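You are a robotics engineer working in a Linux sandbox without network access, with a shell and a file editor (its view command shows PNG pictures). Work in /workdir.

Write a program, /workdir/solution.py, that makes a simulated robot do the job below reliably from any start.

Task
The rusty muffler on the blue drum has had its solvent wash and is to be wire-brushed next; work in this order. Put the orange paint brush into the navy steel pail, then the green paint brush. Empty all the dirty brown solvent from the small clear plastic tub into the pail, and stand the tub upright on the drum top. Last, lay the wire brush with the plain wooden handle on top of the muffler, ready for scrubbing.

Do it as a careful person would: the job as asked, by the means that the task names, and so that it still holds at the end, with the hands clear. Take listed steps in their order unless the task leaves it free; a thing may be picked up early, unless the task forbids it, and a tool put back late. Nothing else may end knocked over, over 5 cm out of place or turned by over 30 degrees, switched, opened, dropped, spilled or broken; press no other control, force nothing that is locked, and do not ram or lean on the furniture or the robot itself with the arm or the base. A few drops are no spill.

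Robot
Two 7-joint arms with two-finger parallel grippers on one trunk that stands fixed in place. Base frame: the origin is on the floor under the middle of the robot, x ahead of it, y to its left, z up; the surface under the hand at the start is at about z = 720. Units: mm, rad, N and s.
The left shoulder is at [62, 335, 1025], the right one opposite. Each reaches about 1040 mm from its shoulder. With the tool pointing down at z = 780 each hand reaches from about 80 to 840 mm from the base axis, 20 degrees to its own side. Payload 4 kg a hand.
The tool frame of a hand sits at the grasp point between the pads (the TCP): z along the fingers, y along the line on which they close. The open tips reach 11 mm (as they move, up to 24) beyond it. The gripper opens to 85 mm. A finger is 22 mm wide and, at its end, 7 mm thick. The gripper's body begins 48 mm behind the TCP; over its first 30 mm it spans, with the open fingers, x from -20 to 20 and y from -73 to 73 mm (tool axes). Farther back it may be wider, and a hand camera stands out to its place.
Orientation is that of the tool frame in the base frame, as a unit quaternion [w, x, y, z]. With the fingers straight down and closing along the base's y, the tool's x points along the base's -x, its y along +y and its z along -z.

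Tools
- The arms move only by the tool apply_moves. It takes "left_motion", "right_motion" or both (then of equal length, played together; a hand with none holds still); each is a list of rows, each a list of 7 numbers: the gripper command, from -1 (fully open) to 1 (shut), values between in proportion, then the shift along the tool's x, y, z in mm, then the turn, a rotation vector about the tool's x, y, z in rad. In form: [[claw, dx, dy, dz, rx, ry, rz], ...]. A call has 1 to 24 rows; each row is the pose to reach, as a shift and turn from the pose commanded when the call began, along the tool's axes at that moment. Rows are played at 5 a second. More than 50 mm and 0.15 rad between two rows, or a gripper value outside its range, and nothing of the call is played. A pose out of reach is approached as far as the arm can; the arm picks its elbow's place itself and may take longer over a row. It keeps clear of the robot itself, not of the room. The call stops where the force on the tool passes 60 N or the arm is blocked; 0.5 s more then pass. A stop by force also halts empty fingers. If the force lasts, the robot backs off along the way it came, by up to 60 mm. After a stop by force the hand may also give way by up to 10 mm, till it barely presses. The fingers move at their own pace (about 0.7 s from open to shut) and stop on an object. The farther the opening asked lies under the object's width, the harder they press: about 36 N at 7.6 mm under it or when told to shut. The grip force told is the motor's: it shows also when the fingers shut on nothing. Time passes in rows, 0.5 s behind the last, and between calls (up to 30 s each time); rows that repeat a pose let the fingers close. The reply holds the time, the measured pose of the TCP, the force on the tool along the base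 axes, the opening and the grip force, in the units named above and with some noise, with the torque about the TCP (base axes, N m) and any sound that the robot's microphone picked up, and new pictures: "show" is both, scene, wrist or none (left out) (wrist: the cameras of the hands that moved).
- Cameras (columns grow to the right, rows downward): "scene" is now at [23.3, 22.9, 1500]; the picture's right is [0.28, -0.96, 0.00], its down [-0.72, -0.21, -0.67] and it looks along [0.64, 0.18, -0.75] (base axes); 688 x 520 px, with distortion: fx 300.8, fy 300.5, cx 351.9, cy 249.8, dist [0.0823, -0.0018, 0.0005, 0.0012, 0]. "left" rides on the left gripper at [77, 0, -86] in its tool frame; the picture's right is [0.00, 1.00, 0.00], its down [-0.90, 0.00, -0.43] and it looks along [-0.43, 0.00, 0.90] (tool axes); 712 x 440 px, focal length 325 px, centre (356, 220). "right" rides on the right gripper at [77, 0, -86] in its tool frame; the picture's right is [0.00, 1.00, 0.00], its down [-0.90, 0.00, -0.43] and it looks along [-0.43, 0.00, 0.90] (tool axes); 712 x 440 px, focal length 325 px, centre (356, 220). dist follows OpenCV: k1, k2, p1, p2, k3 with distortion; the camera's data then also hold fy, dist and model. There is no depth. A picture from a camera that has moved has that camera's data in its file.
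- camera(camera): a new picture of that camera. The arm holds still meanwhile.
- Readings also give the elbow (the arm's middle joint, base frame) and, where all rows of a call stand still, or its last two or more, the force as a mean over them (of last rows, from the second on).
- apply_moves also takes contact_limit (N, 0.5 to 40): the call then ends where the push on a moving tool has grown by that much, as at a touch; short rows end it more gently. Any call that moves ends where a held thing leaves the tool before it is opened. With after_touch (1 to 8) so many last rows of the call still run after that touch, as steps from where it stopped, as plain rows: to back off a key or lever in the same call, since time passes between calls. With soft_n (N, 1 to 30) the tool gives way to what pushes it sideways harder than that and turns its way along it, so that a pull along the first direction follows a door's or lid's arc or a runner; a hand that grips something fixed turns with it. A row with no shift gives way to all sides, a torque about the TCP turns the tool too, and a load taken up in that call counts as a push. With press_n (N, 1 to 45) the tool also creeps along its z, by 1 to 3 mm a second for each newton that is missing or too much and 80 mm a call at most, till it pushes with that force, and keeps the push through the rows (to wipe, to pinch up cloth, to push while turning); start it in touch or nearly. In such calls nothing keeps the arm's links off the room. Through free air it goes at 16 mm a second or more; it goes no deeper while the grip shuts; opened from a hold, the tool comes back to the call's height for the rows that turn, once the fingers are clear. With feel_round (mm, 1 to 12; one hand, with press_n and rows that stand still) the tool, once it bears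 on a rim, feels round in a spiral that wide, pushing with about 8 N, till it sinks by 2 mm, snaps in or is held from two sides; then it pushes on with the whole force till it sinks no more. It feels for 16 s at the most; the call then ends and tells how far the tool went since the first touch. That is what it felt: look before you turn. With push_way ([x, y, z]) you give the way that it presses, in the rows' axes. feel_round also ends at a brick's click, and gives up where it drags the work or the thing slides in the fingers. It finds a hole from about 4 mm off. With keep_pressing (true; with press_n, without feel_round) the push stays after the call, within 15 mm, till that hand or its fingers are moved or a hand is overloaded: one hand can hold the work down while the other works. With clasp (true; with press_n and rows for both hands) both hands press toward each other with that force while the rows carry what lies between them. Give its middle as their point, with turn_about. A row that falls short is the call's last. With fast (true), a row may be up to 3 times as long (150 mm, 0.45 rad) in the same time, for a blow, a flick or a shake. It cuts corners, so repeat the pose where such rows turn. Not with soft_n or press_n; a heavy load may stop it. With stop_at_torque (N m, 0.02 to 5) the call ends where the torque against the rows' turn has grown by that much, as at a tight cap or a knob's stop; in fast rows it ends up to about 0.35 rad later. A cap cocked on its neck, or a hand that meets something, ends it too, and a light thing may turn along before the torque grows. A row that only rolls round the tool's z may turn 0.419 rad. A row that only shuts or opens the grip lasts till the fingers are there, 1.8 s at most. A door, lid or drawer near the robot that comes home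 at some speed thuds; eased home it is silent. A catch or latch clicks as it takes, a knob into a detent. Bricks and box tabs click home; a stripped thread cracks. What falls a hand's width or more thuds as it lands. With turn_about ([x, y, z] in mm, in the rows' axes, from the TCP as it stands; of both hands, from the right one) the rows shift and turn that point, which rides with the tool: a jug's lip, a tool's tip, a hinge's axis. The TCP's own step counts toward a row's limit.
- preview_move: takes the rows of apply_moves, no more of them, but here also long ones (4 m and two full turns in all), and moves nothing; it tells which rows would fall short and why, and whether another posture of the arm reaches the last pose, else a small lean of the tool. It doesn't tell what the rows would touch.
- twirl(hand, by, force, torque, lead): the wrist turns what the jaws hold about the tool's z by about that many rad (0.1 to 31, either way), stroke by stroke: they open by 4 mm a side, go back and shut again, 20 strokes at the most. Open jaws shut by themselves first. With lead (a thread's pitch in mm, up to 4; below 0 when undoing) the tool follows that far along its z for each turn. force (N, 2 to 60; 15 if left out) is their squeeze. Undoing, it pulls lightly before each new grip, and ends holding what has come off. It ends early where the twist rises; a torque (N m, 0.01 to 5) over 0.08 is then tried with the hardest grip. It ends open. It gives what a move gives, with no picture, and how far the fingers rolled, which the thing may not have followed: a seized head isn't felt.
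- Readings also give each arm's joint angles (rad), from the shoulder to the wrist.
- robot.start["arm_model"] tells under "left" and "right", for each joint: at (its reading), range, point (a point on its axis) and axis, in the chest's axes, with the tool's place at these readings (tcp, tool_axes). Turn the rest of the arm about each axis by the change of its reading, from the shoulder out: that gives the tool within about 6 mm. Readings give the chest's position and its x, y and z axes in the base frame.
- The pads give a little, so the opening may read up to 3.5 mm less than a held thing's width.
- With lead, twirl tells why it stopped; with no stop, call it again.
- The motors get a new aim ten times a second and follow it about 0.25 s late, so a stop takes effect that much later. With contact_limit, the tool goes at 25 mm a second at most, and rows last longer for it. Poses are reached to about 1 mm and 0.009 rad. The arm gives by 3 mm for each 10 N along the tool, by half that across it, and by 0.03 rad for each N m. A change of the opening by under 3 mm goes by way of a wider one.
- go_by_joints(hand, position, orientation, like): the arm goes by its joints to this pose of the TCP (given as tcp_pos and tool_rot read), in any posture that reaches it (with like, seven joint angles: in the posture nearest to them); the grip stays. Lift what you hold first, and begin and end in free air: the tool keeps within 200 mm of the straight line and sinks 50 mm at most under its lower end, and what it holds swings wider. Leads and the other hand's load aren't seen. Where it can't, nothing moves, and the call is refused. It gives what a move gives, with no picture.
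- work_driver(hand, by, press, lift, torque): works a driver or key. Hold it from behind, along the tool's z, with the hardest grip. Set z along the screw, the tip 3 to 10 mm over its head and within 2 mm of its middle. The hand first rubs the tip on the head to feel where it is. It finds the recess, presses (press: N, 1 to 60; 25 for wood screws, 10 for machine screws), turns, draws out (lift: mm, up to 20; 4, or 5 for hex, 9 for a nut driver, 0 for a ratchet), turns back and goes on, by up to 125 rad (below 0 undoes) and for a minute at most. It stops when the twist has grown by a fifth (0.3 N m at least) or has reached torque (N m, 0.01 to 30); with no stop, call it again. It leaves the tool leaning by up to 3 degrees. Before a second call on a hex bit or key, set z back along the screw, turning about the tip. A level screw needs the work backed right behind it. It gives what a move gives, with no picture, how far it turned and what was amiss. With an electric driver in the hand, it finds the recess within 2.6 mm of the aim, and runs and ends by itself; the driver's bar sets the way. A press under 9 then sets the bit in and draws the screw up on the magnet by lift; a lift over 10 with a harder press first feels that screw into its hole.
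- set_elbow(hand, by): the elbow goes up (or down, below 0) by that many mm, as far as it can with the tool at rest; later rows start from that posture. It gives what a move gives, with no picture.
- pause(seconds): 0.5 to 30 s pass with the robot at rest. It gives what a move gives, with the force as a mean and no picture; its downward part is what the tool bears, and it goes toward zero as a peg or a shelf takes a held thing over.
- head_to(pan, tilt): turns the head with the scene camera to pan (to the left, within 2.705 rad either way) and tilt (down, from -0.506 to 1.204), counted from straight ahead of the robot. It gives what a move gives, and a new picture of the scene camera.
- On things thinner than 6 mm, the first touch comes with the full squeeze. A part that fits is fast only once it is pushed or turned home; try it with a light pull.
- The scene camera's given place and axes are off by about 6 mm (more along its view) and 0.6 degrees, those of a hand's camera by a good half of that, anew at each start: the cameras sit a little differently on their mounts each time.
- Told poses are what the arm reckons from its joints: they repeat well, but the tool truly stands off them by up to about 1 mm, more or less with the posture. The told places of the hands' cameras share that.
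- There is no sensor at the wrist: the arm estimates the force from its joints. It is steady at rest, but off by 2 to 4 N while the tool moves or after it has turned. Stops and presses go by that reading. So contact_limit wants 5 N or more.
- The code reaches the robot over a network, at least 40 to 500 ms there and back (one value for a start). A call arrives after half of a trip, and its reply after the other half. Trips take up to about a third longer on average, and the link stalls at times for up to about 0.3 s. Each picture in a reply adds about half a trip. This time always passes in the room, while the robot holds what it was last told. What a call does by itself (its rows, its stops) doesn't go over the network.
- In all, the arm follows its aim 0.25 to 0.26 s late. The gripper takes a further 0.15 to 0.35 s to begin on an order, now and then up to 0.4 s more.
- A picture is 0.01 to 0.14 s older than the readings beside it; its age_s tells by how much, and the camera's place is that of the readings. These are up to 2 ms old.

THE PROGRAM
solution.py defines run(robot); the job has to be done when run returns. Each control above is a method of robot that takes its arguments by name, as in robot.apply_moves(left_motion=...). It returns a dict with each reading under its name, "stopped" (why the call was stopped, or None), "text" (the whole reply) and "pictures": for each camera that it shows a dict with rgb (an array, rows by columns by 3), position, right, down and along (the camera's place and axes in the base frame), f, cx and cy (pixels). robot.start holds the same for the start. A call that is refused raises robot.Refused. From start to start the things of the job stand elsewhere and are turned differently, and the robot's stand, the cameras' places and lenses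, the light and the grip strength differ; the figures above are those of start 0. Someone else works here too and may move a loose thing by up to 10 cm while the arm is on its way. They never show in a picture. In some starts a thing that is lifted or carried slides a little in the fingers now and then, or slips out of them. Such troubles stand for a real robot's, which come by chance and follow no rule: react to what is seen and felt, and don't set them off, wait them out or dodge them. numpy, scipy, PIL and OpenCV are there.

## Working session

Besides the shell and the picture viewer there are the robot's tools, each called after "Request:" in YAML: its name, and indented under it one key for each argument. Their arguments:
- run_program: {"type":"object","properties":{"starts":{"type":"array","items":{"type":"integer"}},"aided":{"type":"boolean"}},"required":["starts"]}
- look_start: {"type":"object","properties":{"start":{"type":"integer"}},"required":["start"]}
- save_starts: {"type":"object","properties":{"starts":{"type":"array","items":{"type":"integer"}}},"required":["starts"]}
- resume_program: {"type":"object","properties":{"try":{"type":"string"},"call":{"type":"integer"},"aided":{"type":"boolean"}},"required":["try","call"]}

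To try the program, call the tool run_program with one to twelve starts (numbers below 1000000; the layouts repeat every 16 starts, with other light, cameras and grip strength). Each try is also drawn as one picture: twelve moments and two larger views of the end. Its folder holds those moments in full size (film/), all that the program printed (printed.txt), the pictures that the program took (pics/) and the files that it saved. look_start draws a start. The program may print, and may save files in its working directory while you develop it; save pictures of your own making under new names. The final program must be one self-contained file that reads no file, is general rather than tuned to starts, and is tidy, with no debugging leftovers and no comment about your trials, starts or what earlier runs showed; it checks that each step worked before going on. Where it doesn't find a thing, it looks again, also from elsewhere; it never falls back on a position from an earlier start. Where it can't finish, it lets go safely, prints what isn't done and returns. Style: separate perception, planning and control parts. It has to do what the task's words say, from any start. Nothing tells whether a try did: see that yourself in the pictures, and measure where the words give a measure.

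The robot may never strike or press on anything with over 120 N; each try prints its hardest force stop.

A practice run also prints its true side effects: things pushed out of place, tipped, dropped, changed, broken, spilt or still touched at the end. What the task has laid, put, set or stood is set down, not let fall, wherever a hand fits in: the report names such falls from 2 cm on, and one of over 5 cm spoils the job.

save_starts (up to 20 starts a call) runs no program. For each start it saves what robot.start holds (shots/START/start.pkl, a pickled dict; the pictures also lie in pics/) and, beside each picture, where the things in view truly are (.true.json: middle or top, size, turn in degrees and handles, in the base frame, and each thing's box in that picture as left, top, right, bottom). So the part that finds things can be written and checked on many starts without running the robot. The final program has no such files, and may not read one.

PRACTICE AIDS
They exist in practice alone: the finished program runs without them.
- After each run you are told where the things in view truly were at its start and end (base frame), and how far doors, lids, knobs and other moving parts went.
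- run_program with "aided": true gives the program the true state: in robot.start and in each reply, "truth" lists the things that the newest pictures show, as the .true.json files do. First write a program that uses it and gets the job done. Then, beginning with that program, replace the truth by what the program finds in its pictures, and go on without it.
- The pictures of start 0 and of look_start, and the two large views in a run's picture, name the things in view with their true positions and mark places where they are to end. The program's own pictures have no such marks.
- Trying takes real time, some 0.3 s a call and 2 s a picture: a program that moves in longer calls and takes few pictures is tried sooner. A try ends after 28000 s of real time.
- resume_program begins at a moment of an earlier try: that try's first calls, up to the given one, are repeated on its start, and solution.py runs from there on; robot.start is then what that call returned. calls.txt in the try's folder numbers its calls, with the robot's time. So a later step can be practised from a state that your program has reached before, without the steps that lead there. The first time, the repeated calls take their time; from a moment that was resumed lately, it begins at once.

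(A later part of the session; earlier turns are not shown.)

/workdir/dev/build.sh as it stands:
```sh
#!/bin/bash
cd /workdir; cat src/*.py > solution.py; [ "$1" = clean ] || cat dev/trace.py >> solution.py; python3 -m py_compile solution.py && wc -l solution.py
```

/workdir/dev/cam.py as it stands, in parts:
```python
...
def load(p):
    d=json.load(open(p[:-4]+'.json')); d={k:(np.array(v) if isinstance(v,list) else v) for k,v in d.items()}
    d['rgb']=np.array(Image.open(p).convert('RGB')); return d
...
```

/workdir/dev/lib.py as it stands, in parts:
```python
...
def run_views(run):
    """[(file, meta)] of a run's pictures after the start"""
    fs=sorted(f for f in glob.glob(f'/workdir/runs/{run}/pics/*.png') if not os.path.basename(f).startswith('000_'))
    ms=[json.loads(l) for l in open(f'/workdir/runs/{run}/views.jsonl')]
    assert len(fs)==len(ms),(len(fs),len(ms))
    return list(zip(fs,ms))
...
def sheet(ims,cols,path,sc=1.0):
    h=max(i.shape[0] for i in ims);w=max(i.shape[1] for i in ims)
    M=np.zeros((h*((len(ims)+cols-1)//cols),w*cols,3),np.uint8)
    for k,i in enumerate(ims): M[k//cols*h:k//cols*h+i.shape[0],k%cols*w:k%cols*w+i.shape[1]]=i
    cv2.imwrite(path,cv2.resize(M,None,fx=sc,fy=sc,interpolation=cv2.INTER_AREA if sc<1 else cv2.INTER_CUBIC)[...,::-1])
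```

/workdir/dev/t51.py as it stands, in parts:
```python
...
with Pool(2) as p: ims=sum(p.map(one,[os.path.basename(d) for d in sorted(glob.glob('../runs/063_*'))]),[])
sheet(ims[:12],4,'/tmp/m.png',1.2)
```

Request:
run_program:
  starts: [9010,9011,9012,9013,9014,9015,9016,9017,9018,9019,9020,9021]
  aided: true

```text
start 9010: the program ran to its end; ended at 288 s after 117 calls; force stops 0; side effects: none; picture: runs/064_start9010/film.png
truly, at the start (base frame, mm): orange paint brush middle [507.0, -112.0, 726.0], turned 107.0 degrees; navy steel pail middle [372.0, 306.0, 795.0], turned 171.0 degrees; green paint brush middle [340.0, -88.0, 726.0], turned -81.0 degrees; clear plastic tub middle [876.0, -164.0, 749.0], turned -89.0 degrees; wooden wire brush middle [707.0, -160.0, 738.0], turned 62.0 degrees; rusty muffler middle [869.0, 86.0, 767.0], turned -66.0 degrees
truly, at the end (base frame, mm): orange paint brush middle [371.0, 305.0, 753.0], turned -58.0 degrees; navy steel pail middle [372.0, 305.0, 795.0], turned 171.0 degrees; green paint brush middle [376.0, 310.0, 804.0], turned -120.0 degrees; clear plastic tub middle [876.0, -164.0, 749.0], turned -89.0 degrees; wooden wire brush middle [707.0, -160.0, 738.0], turned 62.0 degrees; rusty muffler middle [869.0, 86.0, 767.0], turned -66.0 degrees
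DROP [472.  -1. 971.]
Trying again: dropped on purpose.
DROP [349.  -7. 971.]
Trying again: dropped on purpose.
Done

start 9011: the program ran to its end; ended at 317 s after 120 calls; force stops 0; side effects: none; picture: runs/064_start9011/film.png
truly, at the start (base frame, mm): orange paint brush middle [500.0, 36.0, 726.0], turned -90.0 degrees; navy steel pail middle [412.0, 428.0, 795.0], turned 163.0 degrees; green paint brush middle [348.0, -10.0, 726.0], turned -137.0 degrees; clear plastic tub middle [876.0, -65.0, 749.0], turned -89.0 degrees; wooden wire brush middle [707.0, -60.0, 738.0], turned 62.0 degrees; rusty muffler middle [869.0, 186.0, 767.0], turned -66.0 degrees
truly, at the end (base frame, mm): orange paint brush middle [412.0, 428.0, 752.0], turned -63.0 degrees; navy steel pail middle [413.0, 427.0, 795.0], turned 163.0 degrees; green paint brush middle [407.0, 427.0, 804.0], turned 16.0 degrees; clear plastic tub middle [876.0, -65.0, 749.0], turned -89.0 degrees; wooden wire brush middle [707.0, -60.0, 738.0], turned 62.0 degrees; rusty muffler middle [869.0, 186.0, 767.0], turned -66.0 degrees
DROP [500.  53. 915.]
Trying again: dropped on purpose.
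DROP [359.   1. 894.]
Trying again: dropped on purpose.
Done

start 9012: the program ran to its end; ended at 286 s after 128 calls; force stops 0; side effects: none; picture: runs/064_start9012/film.png
truly, at the start (base frame, mm): orange paint brush middle [476.0, 82.0, 726.0], turned -93.0 degrees; navy steel pail middle [376.0, 344.0, 795.0], turned 104.0 degrees; green paint brush middle [352.0, -29.0, 726.0], turned -104.0 degrees; clear plastic tub middle [876.0, -65.0, 749.0], turned -89.0 degrees; wooden wire brush middle [707.0, -60.0, 738.0], turned 62.0 degrees; rusty muffler middle [869.0, 186.0, 767.0], turned -66.0 degrees
truly, at the end (base frame, mm): orange paint brush middle [375.0, 344.0, 753.0], turned -59.0 degrees; navy steel pail middle [376.0, 344.0, 795.0], turned 104.0 degrees; green paint brush middle [380.0, 348.0, 804.0], turned -135.0 degrees; clear plastic tub middle [876.0, -65.0, 749.0], turned -89.0 degrees; wooden wire brush middle [707.0, -60.0, 738.0], turned 62.0 degrees; rusty muffler middle [869.0, 186.0, 767.0], turned -66.0 degrees
DROP [478.  98. 840.]
Trying again: dropped on purpose.
DROP [357. -19. 947.]
Trying again: dropped on purpose.
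Done

start 9013: the program ran to its end; ended at 315 s after 131 calls; force stops 0; side effects: none; picture: runs/064_start9013/film.png
truly, at the start (base frame, mm): orange paint brush middle [517.0, -15.0, 726.0], turned -107.0 degrees; navy steel pail middle [466.0, 328.0, 795.0], turned -33.0 degrees; green paint brush middle [416.0, -83.0, 726.0], turned -99.0 degrees; clear plastic tub middle [926.0, -114.0, 749.0], turned -89.0 degrees; wooden wire brush middle [757.0, -110.0, 738.0], turned 62.0 degrees; rusty muffler middle [919.0, 136.0, 767.0], turned -66.0 degrees
truly, at the end (base frame, mm): orange paint brush middle [464.0, 329.0, 751.0], turned -78.0 degrees; navy steel pail middle [465.0, 327.0, 795.0], turned -33.0 degrees; green paint brush middle [469.0, 331.0, 804.0], turned -150.0 degrees; clear plastic tub middle [926.0, -114.0, 749.0], turned -89.0 degrees; wooden wire brush middle [757.0, -110.0, 738.0], turned 62.0 degrees; rusty muffler middle [919.0, 136.0, 767.0], turned -66.0 degrees
DROP [523.   2. 877.]
Trying again: dropped on purpose.
Trying again: the orange paint brush isn't where it was.
DROP [424.   6. 971.]
Trying again: dropped on purpose.
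Done

start 9014: the program ran to its end; ended at 280 s after 117 calls; force stops 0; side effects: none; picture: runs/064_start9014/film.png
truly, at the start (base frame, mm): orange paint brush middle [550.0, 67.0, 726.0], turned 78.0 degrees; navy steel pail middle [435.0, 330.0, 795.0], turned -118.0 degrees; green paint brush middle [453.0, -78.0, 726.0], turned -86.0 degrees; clear plastic tub middle [926.0, -115.0, 749.0], turned -89.0 degrees; wooden wire brush middle [757.0, -110.0, 738.0], turned 62.0 degrees; rusty muffler middle [919.0, 136.0, 767.0], turned -66.0 degrees
truly, at the end (base frame, mm): orange paint brush middle [432.0, 331.0, 753.0], turned 73.0 degrees; navy steel pail middle [435.0, 330.0, 795.0], turned -118.0 degrees; green paint brush middle [430.0, 331.0, 804.0], turned 0.0 degrees; clear plastic tub middle [926.0, -115.0, 749.0], turned -89.0 degrees; wooden wire brush middle [757.0, -110.0, 738.0], turned 62.0 degrees; rusty muffler middle [919.0, 136.0, 767.0], turned -66.0 degrees
DROP [536.  75. 962.]
Trying again: dropped on purpose.
DROP [452. -63. 860.]
Trying again: dropped on purpose.
Done

start 9015: the program ran to its end; ended at 309 s after 119 calls; force stops 0; side effects: none; picture: runs/064_start9015/film.png
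truly, at the start (base frame, mm): orange paint brush middle [312.0, -40.0, 726.0], turned 90.0 degrees; navy steel pail middle [383.0, 301.0, 795.0], turned -80.0 degrees; green paint brush middle [451.0, -60.0, 726.0], turned 70.0 degrees; clear plastic tub middle [876.0, -115.0, 749.0], turned -89.0 degrees; wooden wire brush middle [707.0, -110.0, 738.0], turned 62.0 degrees; rusty muffler middle [869.0, 136.0, 767.0], turned -66.0 degrees
truly, at the end (base frame, mm): orange paint brush middle [382.0, 302.0, 753.0], turned 44.0 degrees; navy steel pail middle [383.0, 301.0, 795.0], turned -80.0 degrees; green paint brush middle [384.0, 295.0, 804.0], turned 105.0 degrees; clear plastic tub middle [876.0, -115.0, 749.0], turned -89.0 degrees; wooden wire brush middle [707.0, -110.0, 738.0], turned 62.0 degrees; rusty muffler middle [869.0, 136.0, 767.0], turned -66.0 degrees
DROP [312. -55. 927.]
Trying again: dropped on purpose.
DROP [448. -69. 929.]
Trying again: dropped on purpose.
Done

start 9016: the program ran to its end; ended at 316 s after 122 calls; force stops 0; side effects: none; picture: runs/064_start9016/film.png
truly, at the start (base frame, mm): orange paint brush middle [516.0, 45.0, 726.0], turned -94.0 degrees; navy steel pail middle [413.0, 348.0, 795.0], turned -75.0 degrees; green paint brush middle [400.0, -22.0, 726.0], turned -90.0 degrees; clear plastic tub middle [876.0, -115.0, 749.0], turned -89.0 degrees; wooden wire brush middle [707.0, -110.0, 738.0], turned 62.0 degrees; rusty muffler middle [869.0, 136.0, 767.0], turned -66.0 degrees
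truly, at the end (base frame, mm): orange paint brush middle [413.0, 348.0, 753.0], turned -60.0 degrees; navy steel pail middle [413.0, 348.0, 795.0], turned -75.0 degrees; green paint brush middle [407.0, 347.0, 804.0], turned 15.0 degrees; clear plastic tub middle [876.0, -115.0, 749.0], turned -89.0 degrees; wooden wire brush middle [707.0, -110.0, 738.0], turned 62.0 degrees; rusty muffler middle [869.0, 136.0, 767.0], turned -66.0 degrees
DROP [516.  60. 920.]
Trying again: dropped on purpose.
DROP [407.  95. 979.]
Trying again: dropped on purpose.
Done

start 9017: the program ran to its end; ended at 308 s after 123 calls; force stops 0; side effects: none; picture: runs/064_start9017/film.png
truly, at the start (base frame, mm): orange paint brush middle [523.0, -56.0, 726.0], turned 74.0 degrees; navy steel pail middle [418.0, 276.0, 795.0], turned -105.0 degrees; green paint brush middle [395.0, -72.0, 726.0], turned -101.0 degrees; clear plastic tub middle [926.0, -115.0, 749.0], turned -89.0 degrees; wooden wire brush middle [757.0, -110.0, 738.0], turned 62.0 degrees; rusty muffler middle [919.0, 136.0, 767.0], turned -66.0 degrees
truly, at the end (base frame, mm): orange paint brush middle [417.0, 276.0, 751.0], turned -105.0 degrees; navy steel pail middle [418.0, 274.0, 795.0], turned -105.0 degrees; green paint brush middle [414.0, 278.0, 804.0], turned -30.0 degrees; clear plastic tub middle [926.0, -115.0, 749.0], turned -89.0 degrees; wooden wire brush middle [757.0, -110.0, 738.0], turned 62.0 degrees; rusty muffler middle [919.0, 136.0, 767.0], turned -66.0 degrees
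DROP [517. -72. 893.]
Trying again: dropped on purpose.
DROP [397.  40. 977.]
Trying again: dropped on purpose.
Done

start 9018: the program ran to its end; ended at 574 s after 225 calls; force stops 0; side effects: none; picture: runs/064_start9018/film.png
truly, at the start (base frame, mm): orange paint brush middle [550.0, -14.0, 726.0], turned -90.0 degrees; navy steel pail middle [448.0, 253.0, 795.0], turned 94.0 degrees; green paint brush middle [415.0, -74.0, 726.0], turned -124.0 degrees; clear plastic tub middle [926.0, -115.0, 749.0], turned -89.0 degrees; wooden wire brush middle [757.0, -110.0, 738.0], turned 62.0 degrees; rusty muffler middle [919.0, 136.0, 767.0], turned -66.0 degrees
truly, at the end (base frame, mm): orange paint brush middle [446.0, 253.0, 752.0], turned 74.0 degrees; navy steel pail middle [448.0, 253.0, 795.0], turned 94.0 degrees; green paint brush middle [453.0, 251.0, 804.0], turned 164.0 degrees; clear plastic tub middle [926.0, -115.0, 749.0], turned -89.0 degrees; wooden wire brush middle [757.0, -110.0, 738.0], turned 62.0 degrees; rusty muffler middle [919.0, 136.0, 767.0], turned -66.0 degrees
DROP [550.   3. 895.]
Trying again: dropped on purpose.
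Trying again: the orange paint brush isn't where it was.
Trying again: the orange paint brush isn't where it was.
Trying again: the fingers met something at the orange paint brush.
Trying again: the fingers met something at the orange paint brush.
Trying again: it slipped out of the fingers.
DROP [419. -68. 944.]
Trying again: dropped on purpose.
Done

start 9019: the program ran to its end; ended at 413 s after 167 calls; force stops 0; side effects: none; picture: runs/064_start9019/film.png
truly, at the start (base frame, mm): orange paint brush middle [500.0, -14.0, 726.0], turned -90.0 degrees; navy steel pail middle [347.0, 184.0, 795.0], turned 94.0 degrees; green paint brush middle [350.0, -36.0, 726.0], turned -21.0 degrees; clear plastic tub middle [876.0, -114.0, 749.0], turned -89.0 degrees; wooden wire brush middle [707.0, -110.0, 738.0], turned 62.0 degrees; rusty muffler middle [869.0, 136.0, 767.0], turned -66.0 degrees
truly, at the end (base frame, mm): orange paint brush middle [345.0, 183.0, 752.0], turned -44.0 degrees; navy steel pail middle [347.0, 184.0, 795.0], turned 94.0 degrees; green paint brush middle [341.0, 182.0, 804.0], turned 29.0 degrees; clear plastic tub middle [876.0, -114.0, 749.0], turned -89.0 degrees; wooden wire brush middle [707.0, -110.0, 738.0], turned 62.0 degrees; rusty muffler middle [869.0, 136.0, 767.0], turned -66.0 degrees
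Trying again: it slipped out of the fingers.
Trying again: it slipped out of the fingers.
DROP [495.  11. 855.]
Trying again: dropped on purpose.
DROP [339. -32. 935.]
Trying again: dropped on purpose.
Trying again: it slipped out of the fingers.
Done

start 9020: the program ran to its end; ended at 326 s after 119 calls; force stops 0; side effects: none; picture: runs/064_start9020/film.png
truly, at the start (base frame, mm): orange paint brush middle [500.0, -14.0, 726.0], turned -90.0 degrees; navy steel pail middle [405.0, 245.0, 795.0], turned 46.0 degrees; green paint brush middle [350.0, -83.0, 726.0], turned 28.0 degrees; clear plastic tub middle [876.0, -115.0, 749.0], turned -89.0 degrees; wooden wire brush middle [707.0, -110.0, 738.0], turned 62.0 degrees; rusty muffler middle [869.0, 136.0, 767.0], turned -66.0 degrees
truly, at the end (base frame, mm): orange paint brush middle [404.0, 244.0, 751.0], turned 46.0 degrees; navy steel pail middle [405.0, 245.0, 795.0], turned 46.0 degrees; green paint brush middle [401.0, 249.0, 804.0], turned -45.0 degrees; clear plastic tub middle [876.0, -115.0, 749.0], turned -89.0 degrees; wooden wire brush middle [707.0, -110.0, 738.0], turned 62.0 degrees; rusty muffler middle [869.0, 136.0, 767.0], turned -66.0 degrees
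DROP [482.  47. 966.]
Trying again: dropped on purpose.
DROP [339. -89. 948.]
Trying again: dropped on purpose.
Done

start 9021: the program ran to its end; ended at 315 s after 129 calls; force stops 0; side effects: none; picture: runs/064_start9021/film.png
truly, at the start (base frame, mm): orange paint brush middle [500.0, -14.0, 726.0], turned -90.0 degrees; navy steel pail middle [361.0, 271.0, 795.0], turned 72.0 degrees; green paint brush middle [415.0, -38.0, 726.0], turned 108.0 degrees; clear plastic tub middle [876.0, -115.0, 749.0], turned -89.0 degrees; wooden wire brush middle [707.0, -110.0, 738.0], turned 62.0 degrees; rusty muffler middle [869.0, 136.0, 767.0], turned -66.0 degrees
truly, at the end (base frame, mm): orange paint brush middle [358.0, 270.0, 752.0], turned -43.0 degrees; navy steel pail middle [361.0, 271.0, 795.0], turned 72.0 degrees; green paint brush middle [363.0, 276.0, 804.0], turned -121.0 degrees; clear plastic tub middle [876.0, -115.0, 749.0], turned -89.0 degrees; wooden wire brush middle [707.0, -110.0, 738.0], turned 62.0 degrees; rusty muffler middle [869.0, 136.0, 767.0], turned -66.0 degrees
DROP [481.  35. 964.]
Trying again: dropped on purpose.
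DROP [419. -50. 921.]
Trying again: dropped on purpose.
Done
```

```bash
cd /workdir && grep -E "T orange|T green|T navy|SETBACK|DROP|STOP|locate orange" runs/064_start9018/log.txt | sed 's/ q \[[^]]*\]//; s/\.0\b//g; s/^ *//; s/in hand.*//; s/ paint brush//; s/stopped in row.*hand)//' | cut -c1-120 | sed -n 6,72p; echo; grep -A1 "left the tool" runs/06[34]_*/log.txt | sed 's/ q \[[^]]*\]//; s/\.0\b//g; s/in hand.*//; s/ paint brush//; s/ f \[.*//; s/.log.txt//' | grep -v "^--" | cut -c1-120
```

```text
DROP [550.   3. 895.] [-8. -8. -9.]
T orange [550, -17, 878] -100 11 [858, 898]   
T orange [503, -13, 734] -13 7 [717, 751] 
T green [416, -74, 726] -124 0 [720, 733] 
!! SETBACK dropped on purpose
> locate orange [487.5 -13.6 726 yaw -9.7 slope -0] 1.00/1.00 0.1s
> locate orange [483.4 -9.1 726 yaw -12.2 slope -0] 0.87/0.90 0.1s
> locate orange [482 -9.2 726 yaw -9.8 slope -0] 0.52/0.58 0.1s
47 127 R F24 [490.1, -10.1, 750.8] op 25.8 f [0, -0.3, 2.5] STOP : the force on the tool changed by as much as was asked
T orange [503, -13, 733] -13 6 [717, 750]   
T green [416, -74, 727] -124 1 [718, 736]   
> locate orange None 0.26/0.33 0.1s
!! SETBACK the orange isn't where it was
T orange [502, -13, 734] -13 7 [717, 751] 
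T green [416, -76, 726] -123 0 [720, 733] 
> locate orange [486.7 -13.9 726 yaw -9.2 slope -0] 0.81/0.81 0.1s
> locate orange [491.4 -10.9 726 yaw -13.2 slope -0] 1.00/1.00 0.1s
> locate orange [493.1 -11.4 726 yaw -12.6 slope -0] 0.77/0.77 0.1s
> locate orange [409.6 7.6 726 yaw 167.2 slope -0] 0.51/0.57 0.1s
!! SETBACK the orange isn't where it was
> locate orange [486.4 -14 726 yaw -9.5 slope -0] 1.00/1.00 0.1s
> locate orange [497.1 -11.6 726 yaw -13.3 slope -0] 1.00/1.00 0.1s
> locate orange [499.8 -12.6 726 yaw -13 slope -0] 0.96/0.96 0.1s
79 228.5 R F24 [451.5, -0.5, 756.9] op 34.7 f [0.2, -0.5, 2.6] STOP : the force on the tool changed by as much as was as
T orange [502, -13, 734] -13 6 [717, 750]   
T green [416, -76, 726] -123 0 [720, 732]   
!! SETBACK the fingers met something at the orange
T orange [502, -13, 734] -13 7 [717, 751] 
T green [416, -76, 726] -123 0 [720, 733] 
> locate orange [486.8 -13.9 726 yaw -9.1 slope -0] 0.81/0.81 0.1s
> locate orange [484.5 -9.5 726 yaw -12.7 slope -0] 0.93/1.00 0.1s
> locate orange [484.6 -9.5 726 yaw -13.1 slope -0] 0.87/1.00 0.1s
94 273.6 R F23 [451.7, -1.8, 756.7] op 34.7 f [-0.6, -0.3, 1.7] STOP : the force on the tool changed by as much as was a
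T orange [502, -13, 734] -13 6 [717, 750]   
T green [416, -76, 726] -123 0 [720, 732]   
!! SETBACK the fingers met something at the orange
T orange [502, -13, 734] -13 7 [717, 751] 
T green [416, -76, 726] -123 0 [720, 733] 
> locate orange [486.2 -13.9 726 yaw -9.5 slope -0] 1.00/1.00 0.1s
> locate orange [482.6 -9 726 yaw -12.2 slope -0] 0.86/0.90 0.1s
> locate orange [481.2 -9 726 yaw -9.7 slope -0] 0.51/0.57 0.1s
T orange [502, -12, 733] -13 7 [717, 750]   
T green [417, -76, 730] -122 3 [718, 742]   
> locate orange [479.3 -10.6 726 yaw -9.1 slope -0] 0.28/0.33 0.1s
T orange [501, -12, 733] -13 7 [717, 750]   
T green [416, -76, 731] -122 4 [717, 745]   
T orange [501, -12, 733] -12 6 [717, 749]   
T green [413, -80, 731] -121 4 [717, 745]   
T orange [499, -15, 767] -12 7 [751, 783]   
T green [411, -81, 726] -122 0 [720, 733] 
T orange [544, -97, 769] -9 7 [751, 787]   
T orange [543, -96, 742] -10 7 [724, 760]   
117 326 R F14 [532.3, -94.7, 746.2] op 17.7 f [0.1, -0.2, 0.6] STOP : the force on the tool changed by as much as was as
T orange [542, -96, 730] -10 4 [718, 743]   
T orange [542, -96, 726] -10 0 [720, 733]   
> locate orange [526.4 -92.9 726 yaw -9.7 slope -0] 1.00/1.00 0.1s
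> locate orange [527.2 -93.2 726 yaw -9.6 slope -0] 1.00/1.00 0.1s
> locate orange [527.6 -93.2 726 yaw -9.6 slope -0] 0.96/0.96 0.1s
133 364 L M7 [524.8, -92.6, 785.6] op 0 f [2.8, -1, 0.3] STOP : the held thing left the tool; the commanded pose is now 
T orange [534, -95, 726] -10 0 [720, 733]   
!! SETBACK it slipped out of the fingers
> locate orange None 0.19/0.19 0.1s
> locate orange None 0.2s
> locate orange [519.3 -93 726 yaw -9.9 slope -0] 1.00/1.00 0.1s
> locate orange [518.9 -91.8 726 yaw -9.7 slope -0] 1.00/1.00 0.1s
> locate orange [519.6 -91.6 726 yaw -9.6 slope -0] 1.00/1.00 0.1s
> locate orange [520 -91.8 726 yaw -9.6 slope -0] 0.96/0.96 0.1s

runs/063_start9000:129 295.5 R M15 [815.3, -108.5, 856.2] op 0
runs/063_start9000-      T clear plastic tub [907, -117, 749] -95 0 [720, 778] 
runs/063_start9002:38 99.9 R M10 [789.7, -62.2, 855] op 0
runs/063_start9002-      T wooden wire brush [742, -89, 738] 41 0 [720, 756] 
runs/064_start9018:133 364 L M7 [524.8, -92.6, 785.6] op 0
runs/064_start9018-      T orange [534, -95, 726] -10 0 [720, 733]   
runs/064_start9019:132 317.1 L M7 [333.8, -59.5, 785.9] op 0
runs/064_start9019-      T green [342, -61, 726] -16 0 [720, 733]   
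```

```bash
cd /workdir && cat > solution.py <<'E'
def run(robot):
    print("\n".join(l for l in robot.start["text"].split("\n") if not l.startswith(("left_", "chest", "head")))[:1500])
E
```

```text
(no output)
```

Request:
resume_program:
  try: "061_start8027"
  call: 72

```text
start 8027: the program ran to its end; ended at 182 s after 0 calls; force stops 0; side effects: green brush is still touched; green brush was dropped, not set down; green paint brush was let fall 16 cm into its place; picture: runs/065_start8027/film.png
truly, at the start (base frame, mm): orange paint brush middle [500.0, -14.0, 726.0], turned -90.0 degrees; navy steel pail middle [347.0, 184.0, 795.0], turned 94.0 degrees; green paint brush middle [350.0, -36.0, 726.0], turned -21.0 degrees; clear plastic tub middle [876.0, -115.0, 749.0], turned -89.0 degrees; wooden wire brush middle [707.0, -110.0, 738.0], turned 62.0 degrees; rusty muffler middle [869.0, 136.0, 767.0], turned -66.0 degrees
truly, at the end (base frame, mm): orange paint brush middle [344.0, 183.0, 752.0], turned -42.0 degrees; navy steel pail middle [347.0, 184.0, 795.0], turned 94.0 degrees; green paint brush middle [198.0, 145.0, 749.0], turned -45.0 degrees; clear plastic tub middle [876.0, -115.0, 749.0], turned -89.0 degrees; wooden wire brush middle [707.0, -110.0, 738.0], turned 62.0 degrees; rusty muffler middle [869.0, 136.0, 767.0], turned -66.0 degrees
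time: 181.6
right_tcp_pos: [341.7, 6.9, 968.5]
right_tool_rot: [0.11, 0.309, 0.944, -0.037]
right_ft_force: [1.6, -1.3, -0.9]
right_ft_torque: [0.12, 0.1, -0.1]
right_opening: 0.0
right_finger_force: 33.3
right_joint angles: [0.429, 0.572, -0.951, 1.628, 0.695, 1.328, 0.956]
right_elbow: [267.1, -244.0, 1381.0]
right joints allow a turn about the tool's z of: [4.538, -2.443]
heard: thud
stopped in row 15 (right hand): the held thing left the tool; the commanded pose is now the measured one
```

```bash
cd /workdir && dev/build.sh; cat dev/drop_hook.py >> solution.py; echo 'WIRE,DROPS,SHARE,TILT=True,2,(0.35,0.95),16' >> solution.py
```

```text
1664 solution.py
```

Request:
run_program:
  starts: [9022,9023,9024,9025,9026,9027,9028,9029,9030,9031,9032,9033]
  aided: true

```text
start 9022: the program ran to its end; ended at 271 s after 179 calls; force stops 0; side effects: wire brush was dropped, not set down; wooden wire brush was let fall 9 cm into its place; picture: runs/066_start9022/film.png
truly, at the start (base frame, mm): orange paint brush middle [487.0, -88.0, 726.0], turned -81.0 degrees; navy steel pail middle [377.0, 314.0, 795.0], turned -117.0 degrees; green paint brush middle [320.0, 5.0, 726.0], turned 75.0 degrees; clear plastic tub middle [876.0, -115.0, 749.0], turned -89.0 degrees; wooden wire brush middle [707.0, -110.0, 738.0], turned 62.0 degrees; rusty muffler middle [869.0, 136.0, 767.0], turned -66.0 degrees
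truly, at the end (base frame, mm): orange paint brush middle [487.0, -88.0, 726.0], turned -81.0 degrees; navy steel pail middle [377.0, 314.0, 795.0], turned -117.0 degrees; green paint brush middle [320.0, 5.0, 726.0], turned 75.0 degrees; clear plastic tub middle [876.0, -115.0, 749.0], turned -89.0 degrees; wooden wire brush middle [756.0, -135.0, 742.0], turned 91.0 degrees; rusty muffler middle [869.0, 136.0, 767.0], turned -65.0 degrees; dirty old bolt middle [858.0, 338.0, 727.0], turned -70.0 degrees
DROP [738. -64. 855.]
Trying again: dropped on purpose.
Trying again: the looks at the wire brush disagree.
Trying again: the looks at the wire brush disagree.
Trying again: the looks at the wire brush disagree.
Trying again: the looks at the wire brush disagree.
Trying again: the looks at the wire brush disagree.
Trying again: the looks at the wire brush disagree.
Trying again: the looks at the wire brush disagree.
FAILED the looks at the wire brush disagree

start 9023: the program ran to its end; ended at 116 s after 46 calls; force stops 0; side effects: none; picture: runs/066_start9023/film.png
truly, at the start (base frame, mm): orange paint brush middle [447.0, -41.0, 726.0], turned -81.0 degrees; navy steel pail middle [400.0, 259.0, 795.0], turned -87.0 degrees; green paint brush middle [335.0, -53.0, 726.0], turned -83.0 degrees; clear plastic tub middle [876.0, -115.0, 749.0], turned -89.0 degrees; wooden wire brush middle [707.0, -110.0, 738.0], turned 62.0 degrees; rusty muffler middle [869.0, 136.0, 767.0], turned -66.0 degrees
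truly, at the end (base frame, mm): orange paint brush middle [447.0, -41.0, 726.0], turned -81.0 degrees; navy steel pail middle [400.0, 259.0, 795.0], turned -87.0 degrees; green paint brush middle [335.0, -53.0, 726.0], turned -83.0 degrees; clear plastic tub middle [876.0, -115.0, 749.0], turned -89.0 degrees; wooden wire brush middle [828.0, 39.0, 804.0], turned 49.0 degrees; rusty muffler middle [869.0, 136.0, 767.0], turned -66.0 degrees; dirty old bolt middle [858.0, 338.0, 727.0], turned -70.0 degrees
DROP [840.  54. 855.]
Done

start 9024: the program ran to its end; ended at 481 s after 211 calls; force stops 0; side effects: wire brush was dropped, not set down; wooden wire brush was let fall 10 cm into its place; picture: runs/066_start9024/film.png
truly, at the start (base frame, mm): orange paint brush middle [550.0, -14.0, 726.0], turned -90.0 degrees; navy steel pail middle [411.0, 376.0, 795.0], turned -142.0 degrees; green paint brush middle [414.0, -25.0, 726.0], turned -126.0 degrees; clear plastic tub middle [926.0, -115.0, 749.0], turned -89.0 degrees; wooden wire brush middle [757.0, -110.0, 738.0], turned 62.0 degrees; rusty muffler middle [919.0, 136.0, 767.0], turned -66.0 degrees
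truly, at the end (base frame, mm): orange paint brush middle [550.0, -14.0, 726.0], turned -90.0 degrees; navy steel pail middle [411.0, 376.0, 795.0], turned -142.0 degrees; green paint brush middle [414.0, -25.0, 726.0], turned -126.0 degrees; clear plastic tub middle [927.0, -117.0, 749.0], turned -90.0 degrees; wooden wire brush middle [811.0, -37.0, 764.0], turned -9.0 degrees; rusty muffler middle [919.0, 136.0, 767.0], turned -66.0 degrees; dirty old bolt middle [908.0, 338.0, 727.0], turned -70.0 degrees; dirty old bolt middle [938.0, 367.0, 727.0], turned -8.0 degrees
DROP [787. -65. 854.]
Trying again: dropped on purpose.
Trying again: the wire brush isn't where it was.
DROP [718. -28. 860.]
Trying again: dropped on purpose.
Trying again: the wire brush isn't where it was.
Trying again: the wire brush isn't where it was.
Trying again: the wire brush isn't where it was.
Trying again: the wire brush isn't where it was.
Trying again: the wire brush isn't where it was.
FAILED the wire brush isn't where it was

start 9025: the program ran to its end; ended at 257 s after 109 calls; force stops 0; side effects: none; picture: runs/066_start9025/film.png
truly, at the start (base frame, mm): orange paint brush middle [473.0, -37.0, 726.0], turned -82.0 degrees; navy steel pail middle [347.0, 379.0, 795.0], turned 13.0 degrees; green paint brush middle [400.0, -21.0, 726.0], turned -90.0 degrees; clear plastic tub middle [876.0, -114.0, 749.0], turned -89.0 degrees; wooden wire brush middle [707.0, -110.0, 738.0], turned 62.0 degrees; rusty muffler middle [869.0, 136.0, 767.0], turned -66.0 degrees
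truly, at the end (base frame, mm): orange paint brush middle [473.0, -37.0, 726.0], turned -82.0 degrees; navy steel pail middle [347.0, 379.0, 795.0], turned 13.0 degrees; green paint brush middle [400.0, -21.0, 726.0], turned -90.0 degrees; clear plastic tub middle [878.0, -114.0, 749.0], turned -89.0 degrees; wooden wire brush middle [851.0, 69.0, 803.0], turned 38.0 degrees; rusty muffler middle [869.0, 136.0, 767.0], turned -66.0 degrees; dirty old bolt middle [858.0, 338.0, 727.0], turned -70.0 degrees
DROP [752. -52. 855.]
Trying again: dropped on purpose.
DROP [682. -89. 855.]
Trying again: dropped on purpose.
Done

start 9026: the program ran to its end; ended at 253 s after 111 calls; force stops 0; side effects: none; picture: runs/066_start9026/film.png
truly, at the start (base frame, mm): orange paint brush middle [507.0, -112.0, 726.0], turned 107.0 degrees; navy steel pail middle [372.0, 306.0, 795.0], turned 171.0 degrees; green paint brush middle [340.0, -88.0, 726.0], turned -81.0 degrees; clear plastic tub middle [876.0, -165.0, 749.0], turned -89.0 degrees; wooden wire brush middle [707.0, -160.0, 738.0], turned 62.0 degrees; rusty muffler middle [869.0, 86.0, 767.0], turned -66.0 degrees
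truly, at the end (base frame, mm): orange paint brush middle [507.0, -112.0, 726.0], turned 107.0 degrees; navy steel pail middle [372.0, 306.0, 795.0], turned 171.0 degrees; green paint brush middle [340.0, -88.0, 726.0], turned -81.0 degrees; clear plastic tub middle [881.0, -167.0, 749.0], turned -89.0 degrees; wooden wire brush middle [852.0, 24.0, 800.0], turned 57.0 degrees; rusty muffler middle [869.0, 86.0, 767.0], turned -66.0 degrees; dirty old bolt middle [858.0, 288.0, 727.0], turned -70.0 degrees
DROP [839.  -0. 855.]
Trying again: it slipped out of the fingers.
DROP [ 759. -164.  856.]
Trying again: dropped on purpose.
Done

start 9027: the program ran to its end; ended at 344 s after 176 calls; force stops 0; side effects: none; picture: runs/066_start9027/film.png
truly, at the start (base frame, mm): orange paint brush middle [500.0, 36.0, 726.0], turned -90.0 degrees; navy steel pail middle [412.0, 428.0, 795.0], turned 163.0 degrees; green paint brush middle [348.0, -10.0, 726.0], turned -137.0 degrees; clear plastic tub middle [876.0, -65.0, 749.0], turned -89.0 degrees; wooden wire brush middle [707.0, -60.0, 738.0], turned 62.0 degrees; rusty muffler middle [869.0, 186.0, 767.0], turned -66.0 degrees
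truly, at the end (base frame, mm): orange paint brush middle [500.0, 36.0, 726.0], turned -90.0 degrees; navy steel pail middle [412.0, 428.0, 795.0], turned 163.0 degrees; green paint brush middle [348.0, -10.0, 726.0], turned -137.0 degrees; clear plastic tub middle [876.0, -65.0, 749.0], turned -89.0 degrees; wooden wire brush middle [838.0, 122.0, 799.0], turned 45.0 degrees; rusty muffler middle [869.0, 186.0, 767.0], turned -66.0 degrees; dirty old bolt middle [858.0, 388.0, 727.0], turned -70.0 degrees
DROP [833.  94. 855.]
Trying again: dropped on purpose.
Trying again: the wire brush isn't where it was.
Trying again: the wire brush isn't where it was.
DROP [849. 109. 855.]
Trying again: dropped on purpose.
Trying again: the wire brush isn't where it was.
Done

start 9028: the program ran to its end; ended at 113 s after 46 calls; force stops 0; side effects: wooden wire brush was let fall 3 cm into its place; picture: runs/066_start9028/film.png
truly, at the start (base frame, mm): orange paint brush middle [476.0, 82.0, 726.0], turned -93.0 degrees; navy steel pail middle [376.0, 344.0, 795.0], turned 104.0 degrees; green paint brush middle [352.0, -29.0, 726.0], turned -104.0 degrees; clear plastic tub middle [876.0, -65.0, 749.0], turned -89.0 degrees; wooden wire brush middle [707.0, -60.0, 738.0], turned 62.0 degrees; rusty muffler middle [869.0, 186.0, 767.0], turned -66.0 degrees
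truly, at the end (base frame, mm): orange paint brush middle [476.0, 82.0, 726.0], turned -93.0 degrees; navy steel pail middle [376.0, 344.0, 795.0], turned 104.0 degrees; green paint brush middle [352.0, -29.0, 726.0], turned -104.0 degrees; clear plastic tub middle [876.0, -65.0, 749.0], turned -89.0 degrees; wooden wire brush middle [826.0, 106.0, 804.0], turned 10.0 degrees; rusty muffler middle [869.0, 186.0, 767.0], turned -66.0 degrees; dirty old bolt middle [858.0, 388.0, 727.0], turned -70.0 degrees
DROP [851. 117. 855.]
Done

start 9029: the program ran to its end; ended at 200 s after 77 calls; force stops 0; side effects: wire brush was dropped, not set down; wooden wire brush was let fall 5 cm into its place; picture: runs/066_start9029/film.png
truly, at the start (base frame, mm): orange paint brush middle [517.0, -15.0, 726.0], turned -107.0 degrees; navy steel pail middle [466.0, 328.0, 795.0], turned -33.0 degrees; green paint brush middle [416.0, -83.0, 726.0], turned -99.0 degrees; clear plastic tub middle [926.0, -115.0, 749.0], turned -89.0 degrees; wooden wire brush middle [757.0, -110.0, 738.0], turned 62.0 degrees; rusty muffler middle [919.0, 136.0, 767.0], turned -66.0 degrees
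truly, at the end (base frame, mm): orange paint brush middle [517.0, -15.0, 726.0], turned -107.0 degrees; navy steel pail middle [466.0, 328.0, 795.0], turned -33.0 degrees; green paint brush middle [416.0, -83.0, 726.0], turned -99.0 degrees; clear plastic tub middle [926.0, -115.0, 749.0], turned -89.0 degrees; wooden wire brush middle [932.0, 53.0, 799.0], turned 127.0 degrees; rusty muffler middle [919.0, 136.0, 767.0], turned -66.0 degrees; dirty old bolt middle [908.0, 338.0, 727.0], turned -70.0 degrees; dirty old bolt middle [938.0, 367.0, 727.0], turned -8.0 degrees
DROP [857.  17. 854.]
Trying again: dropped on purpose.
DROP [916.  58. 855.]
Done

start 9030: the program ran to its end; ended at 229 s after 116 calls; force stops 0; side effects: none; picture: runs/066_start9030/film.png
truly, at the start (base frame, mm): orange paint brush middle [550.0, 67.0, 726.0], turned 78.0 degrees; navy steel pail middle [435.0, 330.0, 795.0], turned -118.0 degrees; green paint brush middle [453.0, -78.0, 726.0], turned -86.0 degrees; clear plastic tub middle [926.0, -115.0, 749.0], turned -89.0 degrees; wooden wire brush middle [757.0, -110.0, 738.0], turned 62.0 degrees; rusty muffler middle [919.0, 136.0, 767.0], turned -66.0 degrees
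truly, at the end (base frame, mm): orange paint brush middle [550.0, 67.0, 726.0], turned 78.0 degrees; navy steel pail middle [435.0, 330.0, 795.0], turned -118.0 degrees; green paint brush middle [453.0, -78.0, 726.0], turned -86.0 degrees; clear plastic tub middle [926.0, -115.0, 749.0], turned -89.0 degrees; wooden wire brush middle [900.0, 68.0, 799.0], turned 13.0 degrees; rusty muffler middle [919.0, 136.0, 767.0], turned -66.0 degrees; dirty old bolt middle [908.0, 338.0, 727.0], turned -70.0 degrees; dirty old bolt middle [938.0, 367.0, 727.0], turned -8.0 degrees
DROP [859.  20. 854.]
Trying again: dropped on purpose.
DROP [781. -14. 836.]
Trying again: dropped on purpose.
Done

start 9031: the program ran to its end; ended at 253 s after 110 calls; force stops 0; side effects: none; picture: runs/066_start9031/film.png
truly, at the start (base frame, mm): orange paint brush middle [312.0, -40.0, 726.0], turned 90.0 degrees; navy steel pail middle [383.0, 301.0, 795.0], turned -80.0 degrees; green paint brush middle [451.0, -60.0, 726.0], turned 70.0 degrees; clear plastic tub middle [876.0, -115.0, 749.0], turned -89.0 degrees; wooden wire brush middle [707.0, -110.0, 738.0], turned 62.0 degrees; rusty muffler middle [869.0, 136.0, 767.0], turned -66.0 degrees
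truly, at the end (base frame, mm): orange paint brush middle [312.0, -40.0, 726.0], turned 90.0 degrees; navy steel pail middle [383.0, 301.0, 795.0], turned -80.0 degrees; green paint brush middle [451.0, -60.0, 726.0], turned 70.0 degrees; clear plastic tub middle [876.0, -115.0, 749.0], turned -89.0 degrees; wooden wire brush middle [839.0, 61.0, 804.0], turned 40.0 degrees; rusty muffler middle [869.0, 136.0, 767.0], turned -66.0 degrees; dirty old bolt middle [858.0, 338.0, 727.0], turned -70.0 degrees
DROP [763. -37. 855.]
Trying again: dropped on purpose.
DROP [819.  34. 855.]
Trying again: dropped on purpose.
Done

start 9032: the program ran to its end; ended at 279 s after 152 calls; force stops 0; side effects: none; picture: runs/066_start9032/film.png
truly, at the start (base frame, mm): orange paint brush middle [516.0, 45.0, 726.0], turned -94.0 degrees; navy steel pail middle [413.0, 348.0, 795.0], turned -75.0 degrees; green paint brush middle [400.0, -22.0, 726.0], turned -90.0 degrees; clear plastic tub middle [876.0, -115.0, 749.0], turned -89.0 degrees; wooden wire brush middle [707.0, -110.0, 738.0], turned 62.0 degrees; rusty muffler middle [869.0, 136.0, 767.0], turned -66.0 degrees
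truly, at the end (base frame, mm): orange paint brush middle [516.0, 45.0, 726.0], turned -94.0 degrees; navy steel pail middle [413.0, 348.0, 795.0], turned -75.0 degrees; green paint brush middle [400.0, -22.0, 726.0], turned -90.0 degrees; clear plastic tub middle [876.0, -115.0, 749.0], turned -89.0 degrees; wooden wire brush middle [863.0, 73.0, 804.0], turned 60.0 degrees; rusty muffler middle [869.0, 136.0, 767.0], turned -66.0 degrees; dirty old bolt middle [858.0, 338.0, 727.0], turned -70.0 degrees
DROP [820.  33. 855.]
Trying again: dropped on purpose.
DROP [834.  25. 850.]
Trying again: dropped on purpose.
Trying again: the wire brush isn't where it was.
Trying again: the wire brush isn't where it was.
Done

start 9033: the program ran to its end; ended at 345 s after 157 calls; force stops 0; side effects: none; picture: runs/066_start9033/film.png
truly, at the start (base frame, mm): orange paint brush middle [523.0, -56.0, 726.0], turned 74.0 degrees; navy steel pail middle [418.0, 276.0, 795.0], turned -105.0 degrees; green paint brush middle [395.0, -72.0, 726.0], turned -101.0 degrees; clear plastic tub middle [926.0, -115.0, 749.0], turned -89.0 degrees; wooden wire brush middle [757.0, -110.0, 738.0], turned 62.0 degrees; rusty muffler middle [919.0, 136.0, 767.0], turned -66.0 degrees
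truly, at the end (base frame, mm): orange paint brush middle [523.0, -56.0, 726.0], turned 74.0 degrees; navy steel pail middle [418.0, 276.0, 795.0], turned -105.0 degrees; green paint brush middle [395.0, -72.0, 726.0], turned -101.0 degrees; clear plastic tub middle [926.0, -115.0, 749.0], turned -89.0 degrees; wooden wire brush middle [894.0, 81.0, 799.0], turned 38.0 degrees; rusty muffler middle [919.0, 136.0, 767.0], turned -66.0 degrees; dirty old bolt middle [908.0, 338.0, 727.0], turned -70.0 degrees; dirty old bolt middle [938.0, 367.0, 727.0], turned -8.0 degrees
DROP [823. -26. 854.]
Trying again: dropped on purpose.
DROP [821. -19. 854.]
Trying again: dropped on purpose.
Trying again: the result doesn't show.
Trying again: the wire brush isn't where it was.
Done
```

```bash
cd /workdir && f(){ grep -E "T wooden|SETBACK|DROP|locate wire" runs/066_start$1/log.txt | sed 's/\.0\b//g; s/^ *//; s/in hand.*//; s/ wire brush//; s/ 0\.[0-9]s$//; s/> locate//' ; }; f 9022 | sed -n '/DROP/,$p' | sed -n 3,28p | tr '\n' ';'; echo; echo; f 9024 | sed -n '/DROP/,$p' | sed -n 3,75p | tr '\n' ';'; echo; echo;  f 9027 | sed -n '/DROP/,$p' | sed -n 3,32p | tr '\n' ';'; echo; echo;  f 9032 | tac | sed '/DROP/q' | tac | sed -n 3,42p | tr '\n' ';'
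cd dev; cat > t53.py <<'E'
from lib import *
ims=[]
for run,n in (('066_start9022',5),('066_start9024',4),('066_start9032',3)):
    vs=[(f,m) for f,m in run_views(run) if m['where'][-2] in('measure','take') or (m['where'][-2]=='view_of' and m['where'][-3]=='measure')]
    if '9032' in run: vs=vs[:-5]
    for f,m in vs[-n:]:
        im=load(f)['rgb'][0:330,130:600].copy(); cv2.putText(im,run[-4:]+' '+f.split('/')[-1][:3]+' '+m['where'][-2],(3,14),0,0.5,(255,255,0)); ims.append(im)
sheet(ims,4,'/tmp/m.png',0.85)
E
python3 t53.py
```

```text
T wooden [756, -135, 742] 91 48 [719, 765] ;!! SETBACK dropped on purpose; None 0.06/1.00; None 0.12/1.00; None 0.04/1.00; None 0.20/0.60; None; None 0.26/0.58; None; None 0.27/0.63; None; None 0.24/1.00; None; [758.8 -136.2 751 yaw 91.8 slope 0] 0.73/1.00; [763.2 -135.6 751 yaw 92 slope 0] 0.73/1.00; None 0.70/1.00; None 0.49/1.00; None 0.50/1.00; None 0.34/1.00;!! SETBACK the looks at the disagree; None 0.08/1.00; None 0.14/0.96; None 0.07/1.00; None 0.38/0.38; None; None 0.35/0.35;

T wooden [738, -52, 751] 19 173 [719, 783] ;!! SETBACK dropped on purpose; None 0.08/1.00; None 0.13/1.00; None 0.07/1.00; None 0.13/0.45; None; None 0.16/0.42; None; None 0.18/0.28; None; None 0.14/1.00; None; None 0.15/1.00; None; [734.6 -55 751.3 yaw 18.3 slope 0.1] 0.97/1.00; None 0.63/1.00; None 0.49/1.00; [735.9 -53 751.3 yaw 19.2 slope 0.1] 0.93/1.00; [733.3 -52 751.3 yaw 21.2 slope 0.1] 0.90/1.00; [739.8 -51.8 746.5 yaw 19.7 slope 4.5] 0.88/1.00; [740.1 -52.1 746.5 yaw 19.5 slope 4.5] 0.88/1.00; None 0.58/0.75;!! SETBACK the isn't where it was; None 0.14/1.00; None 0.14/1.00; None 0.07/1.00; None 0.09/0.31; None; None 0.09/0.25; None; None 0.00/0.00; None; None 0.68/1.00; None; None 0.46/1.00; None; [735.1 -53.4 746.9 yaw 19.4 slope 4.5] 0.99/1.00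; None 0.70/1.00; None 0.32/1.00; [735.7 -53.1 746.9 yaw 19.4 slope 4.5] 0.94/1.00; [734.2 -53.1 747 yaw 19.8 slope 4.5] 0.94/1.00; [739.6 -51.9 745.4 yaw 19.6 slope 5.4] 0.91/1.00; [739.9 -51.6 745.4 yaw 19.6 slope 5.4] 0.82/1.00; [735.6 -53.1 745.7 yaw 20.8 slope 5.4] 0.67/0.81;T wooden [738, -52, 752] 20 173 [719, 784]   ;DROP [718. -28. 860.] [-16. -12. -12.];T wooden [807, -17, 860] 7 162 [837, 883]   ;T wooden [811, -37, 764] -9 139 [716, 813] ;!! SETBACK dropped on purpose; None 0.09/1.00; [798.6 183.3 803.5 yaw 40.1 slope -0] 0.72/0.99; None 0.12/1.00; None 0.12/0.28; None; None 0.14/0.25; None; None 0.00/0.00; None; [815.9 -31.9 746.1 yaw -6.6 slope 5.4] 0.66/0.80; None 0.68/1.00; None 0.64/1.00; None 0.78/1.00;!! SETBACK the isn't where it was; None 0.09/1.00; None 0.10/1.00; None 0.06/1.00; None 0.53/0.99; None; [822.1 -32 745.5 yaw -10.4 slope 5.4] 0.76/1.00; None 0.70/1.00; None 0.64/1.00; None 0.76/1.00;

T wooden [824, 83, 804] 49 0 [786, 822]   ;!! SETBACK dropped on purpose; [825 77.9 803.5 yaw 49.1 slope -0] 0.88/1.00; None 0.20/0.93; None 0.19/1.00; [819.1 62.5 752 yaw 49 slope -0.2] 0.83/1.00; [832.8 63.2 752 yaw 49.3 slope -0.2] 0.83/1.00; None 0.52/1.00; None 0.72/1.00; [865.2 31.9 752 yaw 52.7 slope -0.2] 0.64/1.00; [829 85.8 812.7 yaw 49.3 slope 4.6] 0.85/1.00; [833.9 92.5 812 yaw 49.3 slope 4.5] 0.56/0.76; None 0.36/0.55;!! SETBACK the isn't where it was; [824.8 78.2 803.5 yaw 49.1 slope -0] 0.86/1.00; None 0.17/0.93; None 0.21/1.00; [827.6 83.2 812.9 yaw 48.5 slope 4.6] 0.90/1.00; [826.4 81.6 813.1 yaw 48.6 slope 4.6] 0.87/1.00; None 0.61/1.00; None 0.75/1.00; [828.4 79.9 813.1 yaw 47.2 slope 4.6] 0.71/1.00; [824.6 81.1 818.6 yaw 49.1 slope 1.5] 0.70/0.86; None 0.45/0.67;!! SETBACK the isn't where it was; [824.7 78.4 803.5 yaw 49.1 slope -0] 0.88/1.00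; None 0.18/0.93; None 0.19/1.00; [827.1 83.4 818.5 yaw 48.8 slope 1.5] 0.87/1.00; [826 82.1 818.6 yaw 48.9 slope 1.5] 0.88/1.00;

T wooden [839, 2, 804] 58 0 [786, 822]   ;!! SETBACK dropped on purpose; [844.2 4 803.5 yaw 58.9 slope -0] 0.62/0.79; None 0.18/0.92; None 0.07/1.00; [846 8.9 809.3 yaw 57 slope 7.8] 0.65/0.79; [840.6 2.7 810.4 yaw 57.2 slope 7.8] 0.84/1.00; None 0.64/1.00; None 0.72/1.00; [842.3 1.9 810.4 yaw 53.6 slope 7.7] 0.71/1.00; [841.5 7.2 814.3 yaw 58.5 slope 0.3] 0.69/0.88; None 0.51/0.73;!! SETBACK the isn't where it was; [844.5 3.7 803.5 yaw 58.9 slope -0] 0.60/0.79; [782.7 200.1 803.5 yaw 39.6 slope -0] 0.61/0.83; None 0.07/1.00; [840.1 1.2 814.3 yaw 59 slope 0.3] 0.57/0.76; [840.1 3.2 814.3 yaw 58.5 slope 0.3] 0.88/1.00; None 0.61/1.00; None 0.76/1.00; [840.8 2.9 814.3 yaw 58.6 slope 0.3] 0.70/1.00; [841.7 7.4 815.8 yaw 58.5 slope 0.6] 0.69/0.90; None 0.50/0.73;!! SETBACK the isn't where it was; [844.2 3.5 803.5 yaw 58.8 slope -0] 0.63/0.80; None 0.18/0.92; None 0.07/1.00; [839.3 1.3 815.9 yaw 58.9 slope 0.6] 0.59/0.77; [839.7 3.6 815.9 yaw 58.4 slope 0.6] 0.88/1.00; None 0.65/1.00; None 0.78/1.00; [840 3.9 815.9 yaw 58.3 slope 0.6] 0.69/1.00; [839.2 3.9 816.1 yaw 58.6 slope 0.4] 0.80/1.00; [831.6 -8.1 816.2 yaw 58.6 slope 0.4] 0.58/0.80; [834.8 -2.3 816.1 yaw 58.4 slope 0.4] 0.52/0.59;T wooden [839, 3, 804] 58 0 [786, 822]   ;T wooden [838, 3, 804] 58 0 [786, 822]   ;T wooden [858, 68, 837] 58 0 [818, 855]   ;T wooden [858, 68, 837] 58 0 [818, 856]   ;T wooden [859, 69, 807] 58 1 [788, 827]   ;
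```

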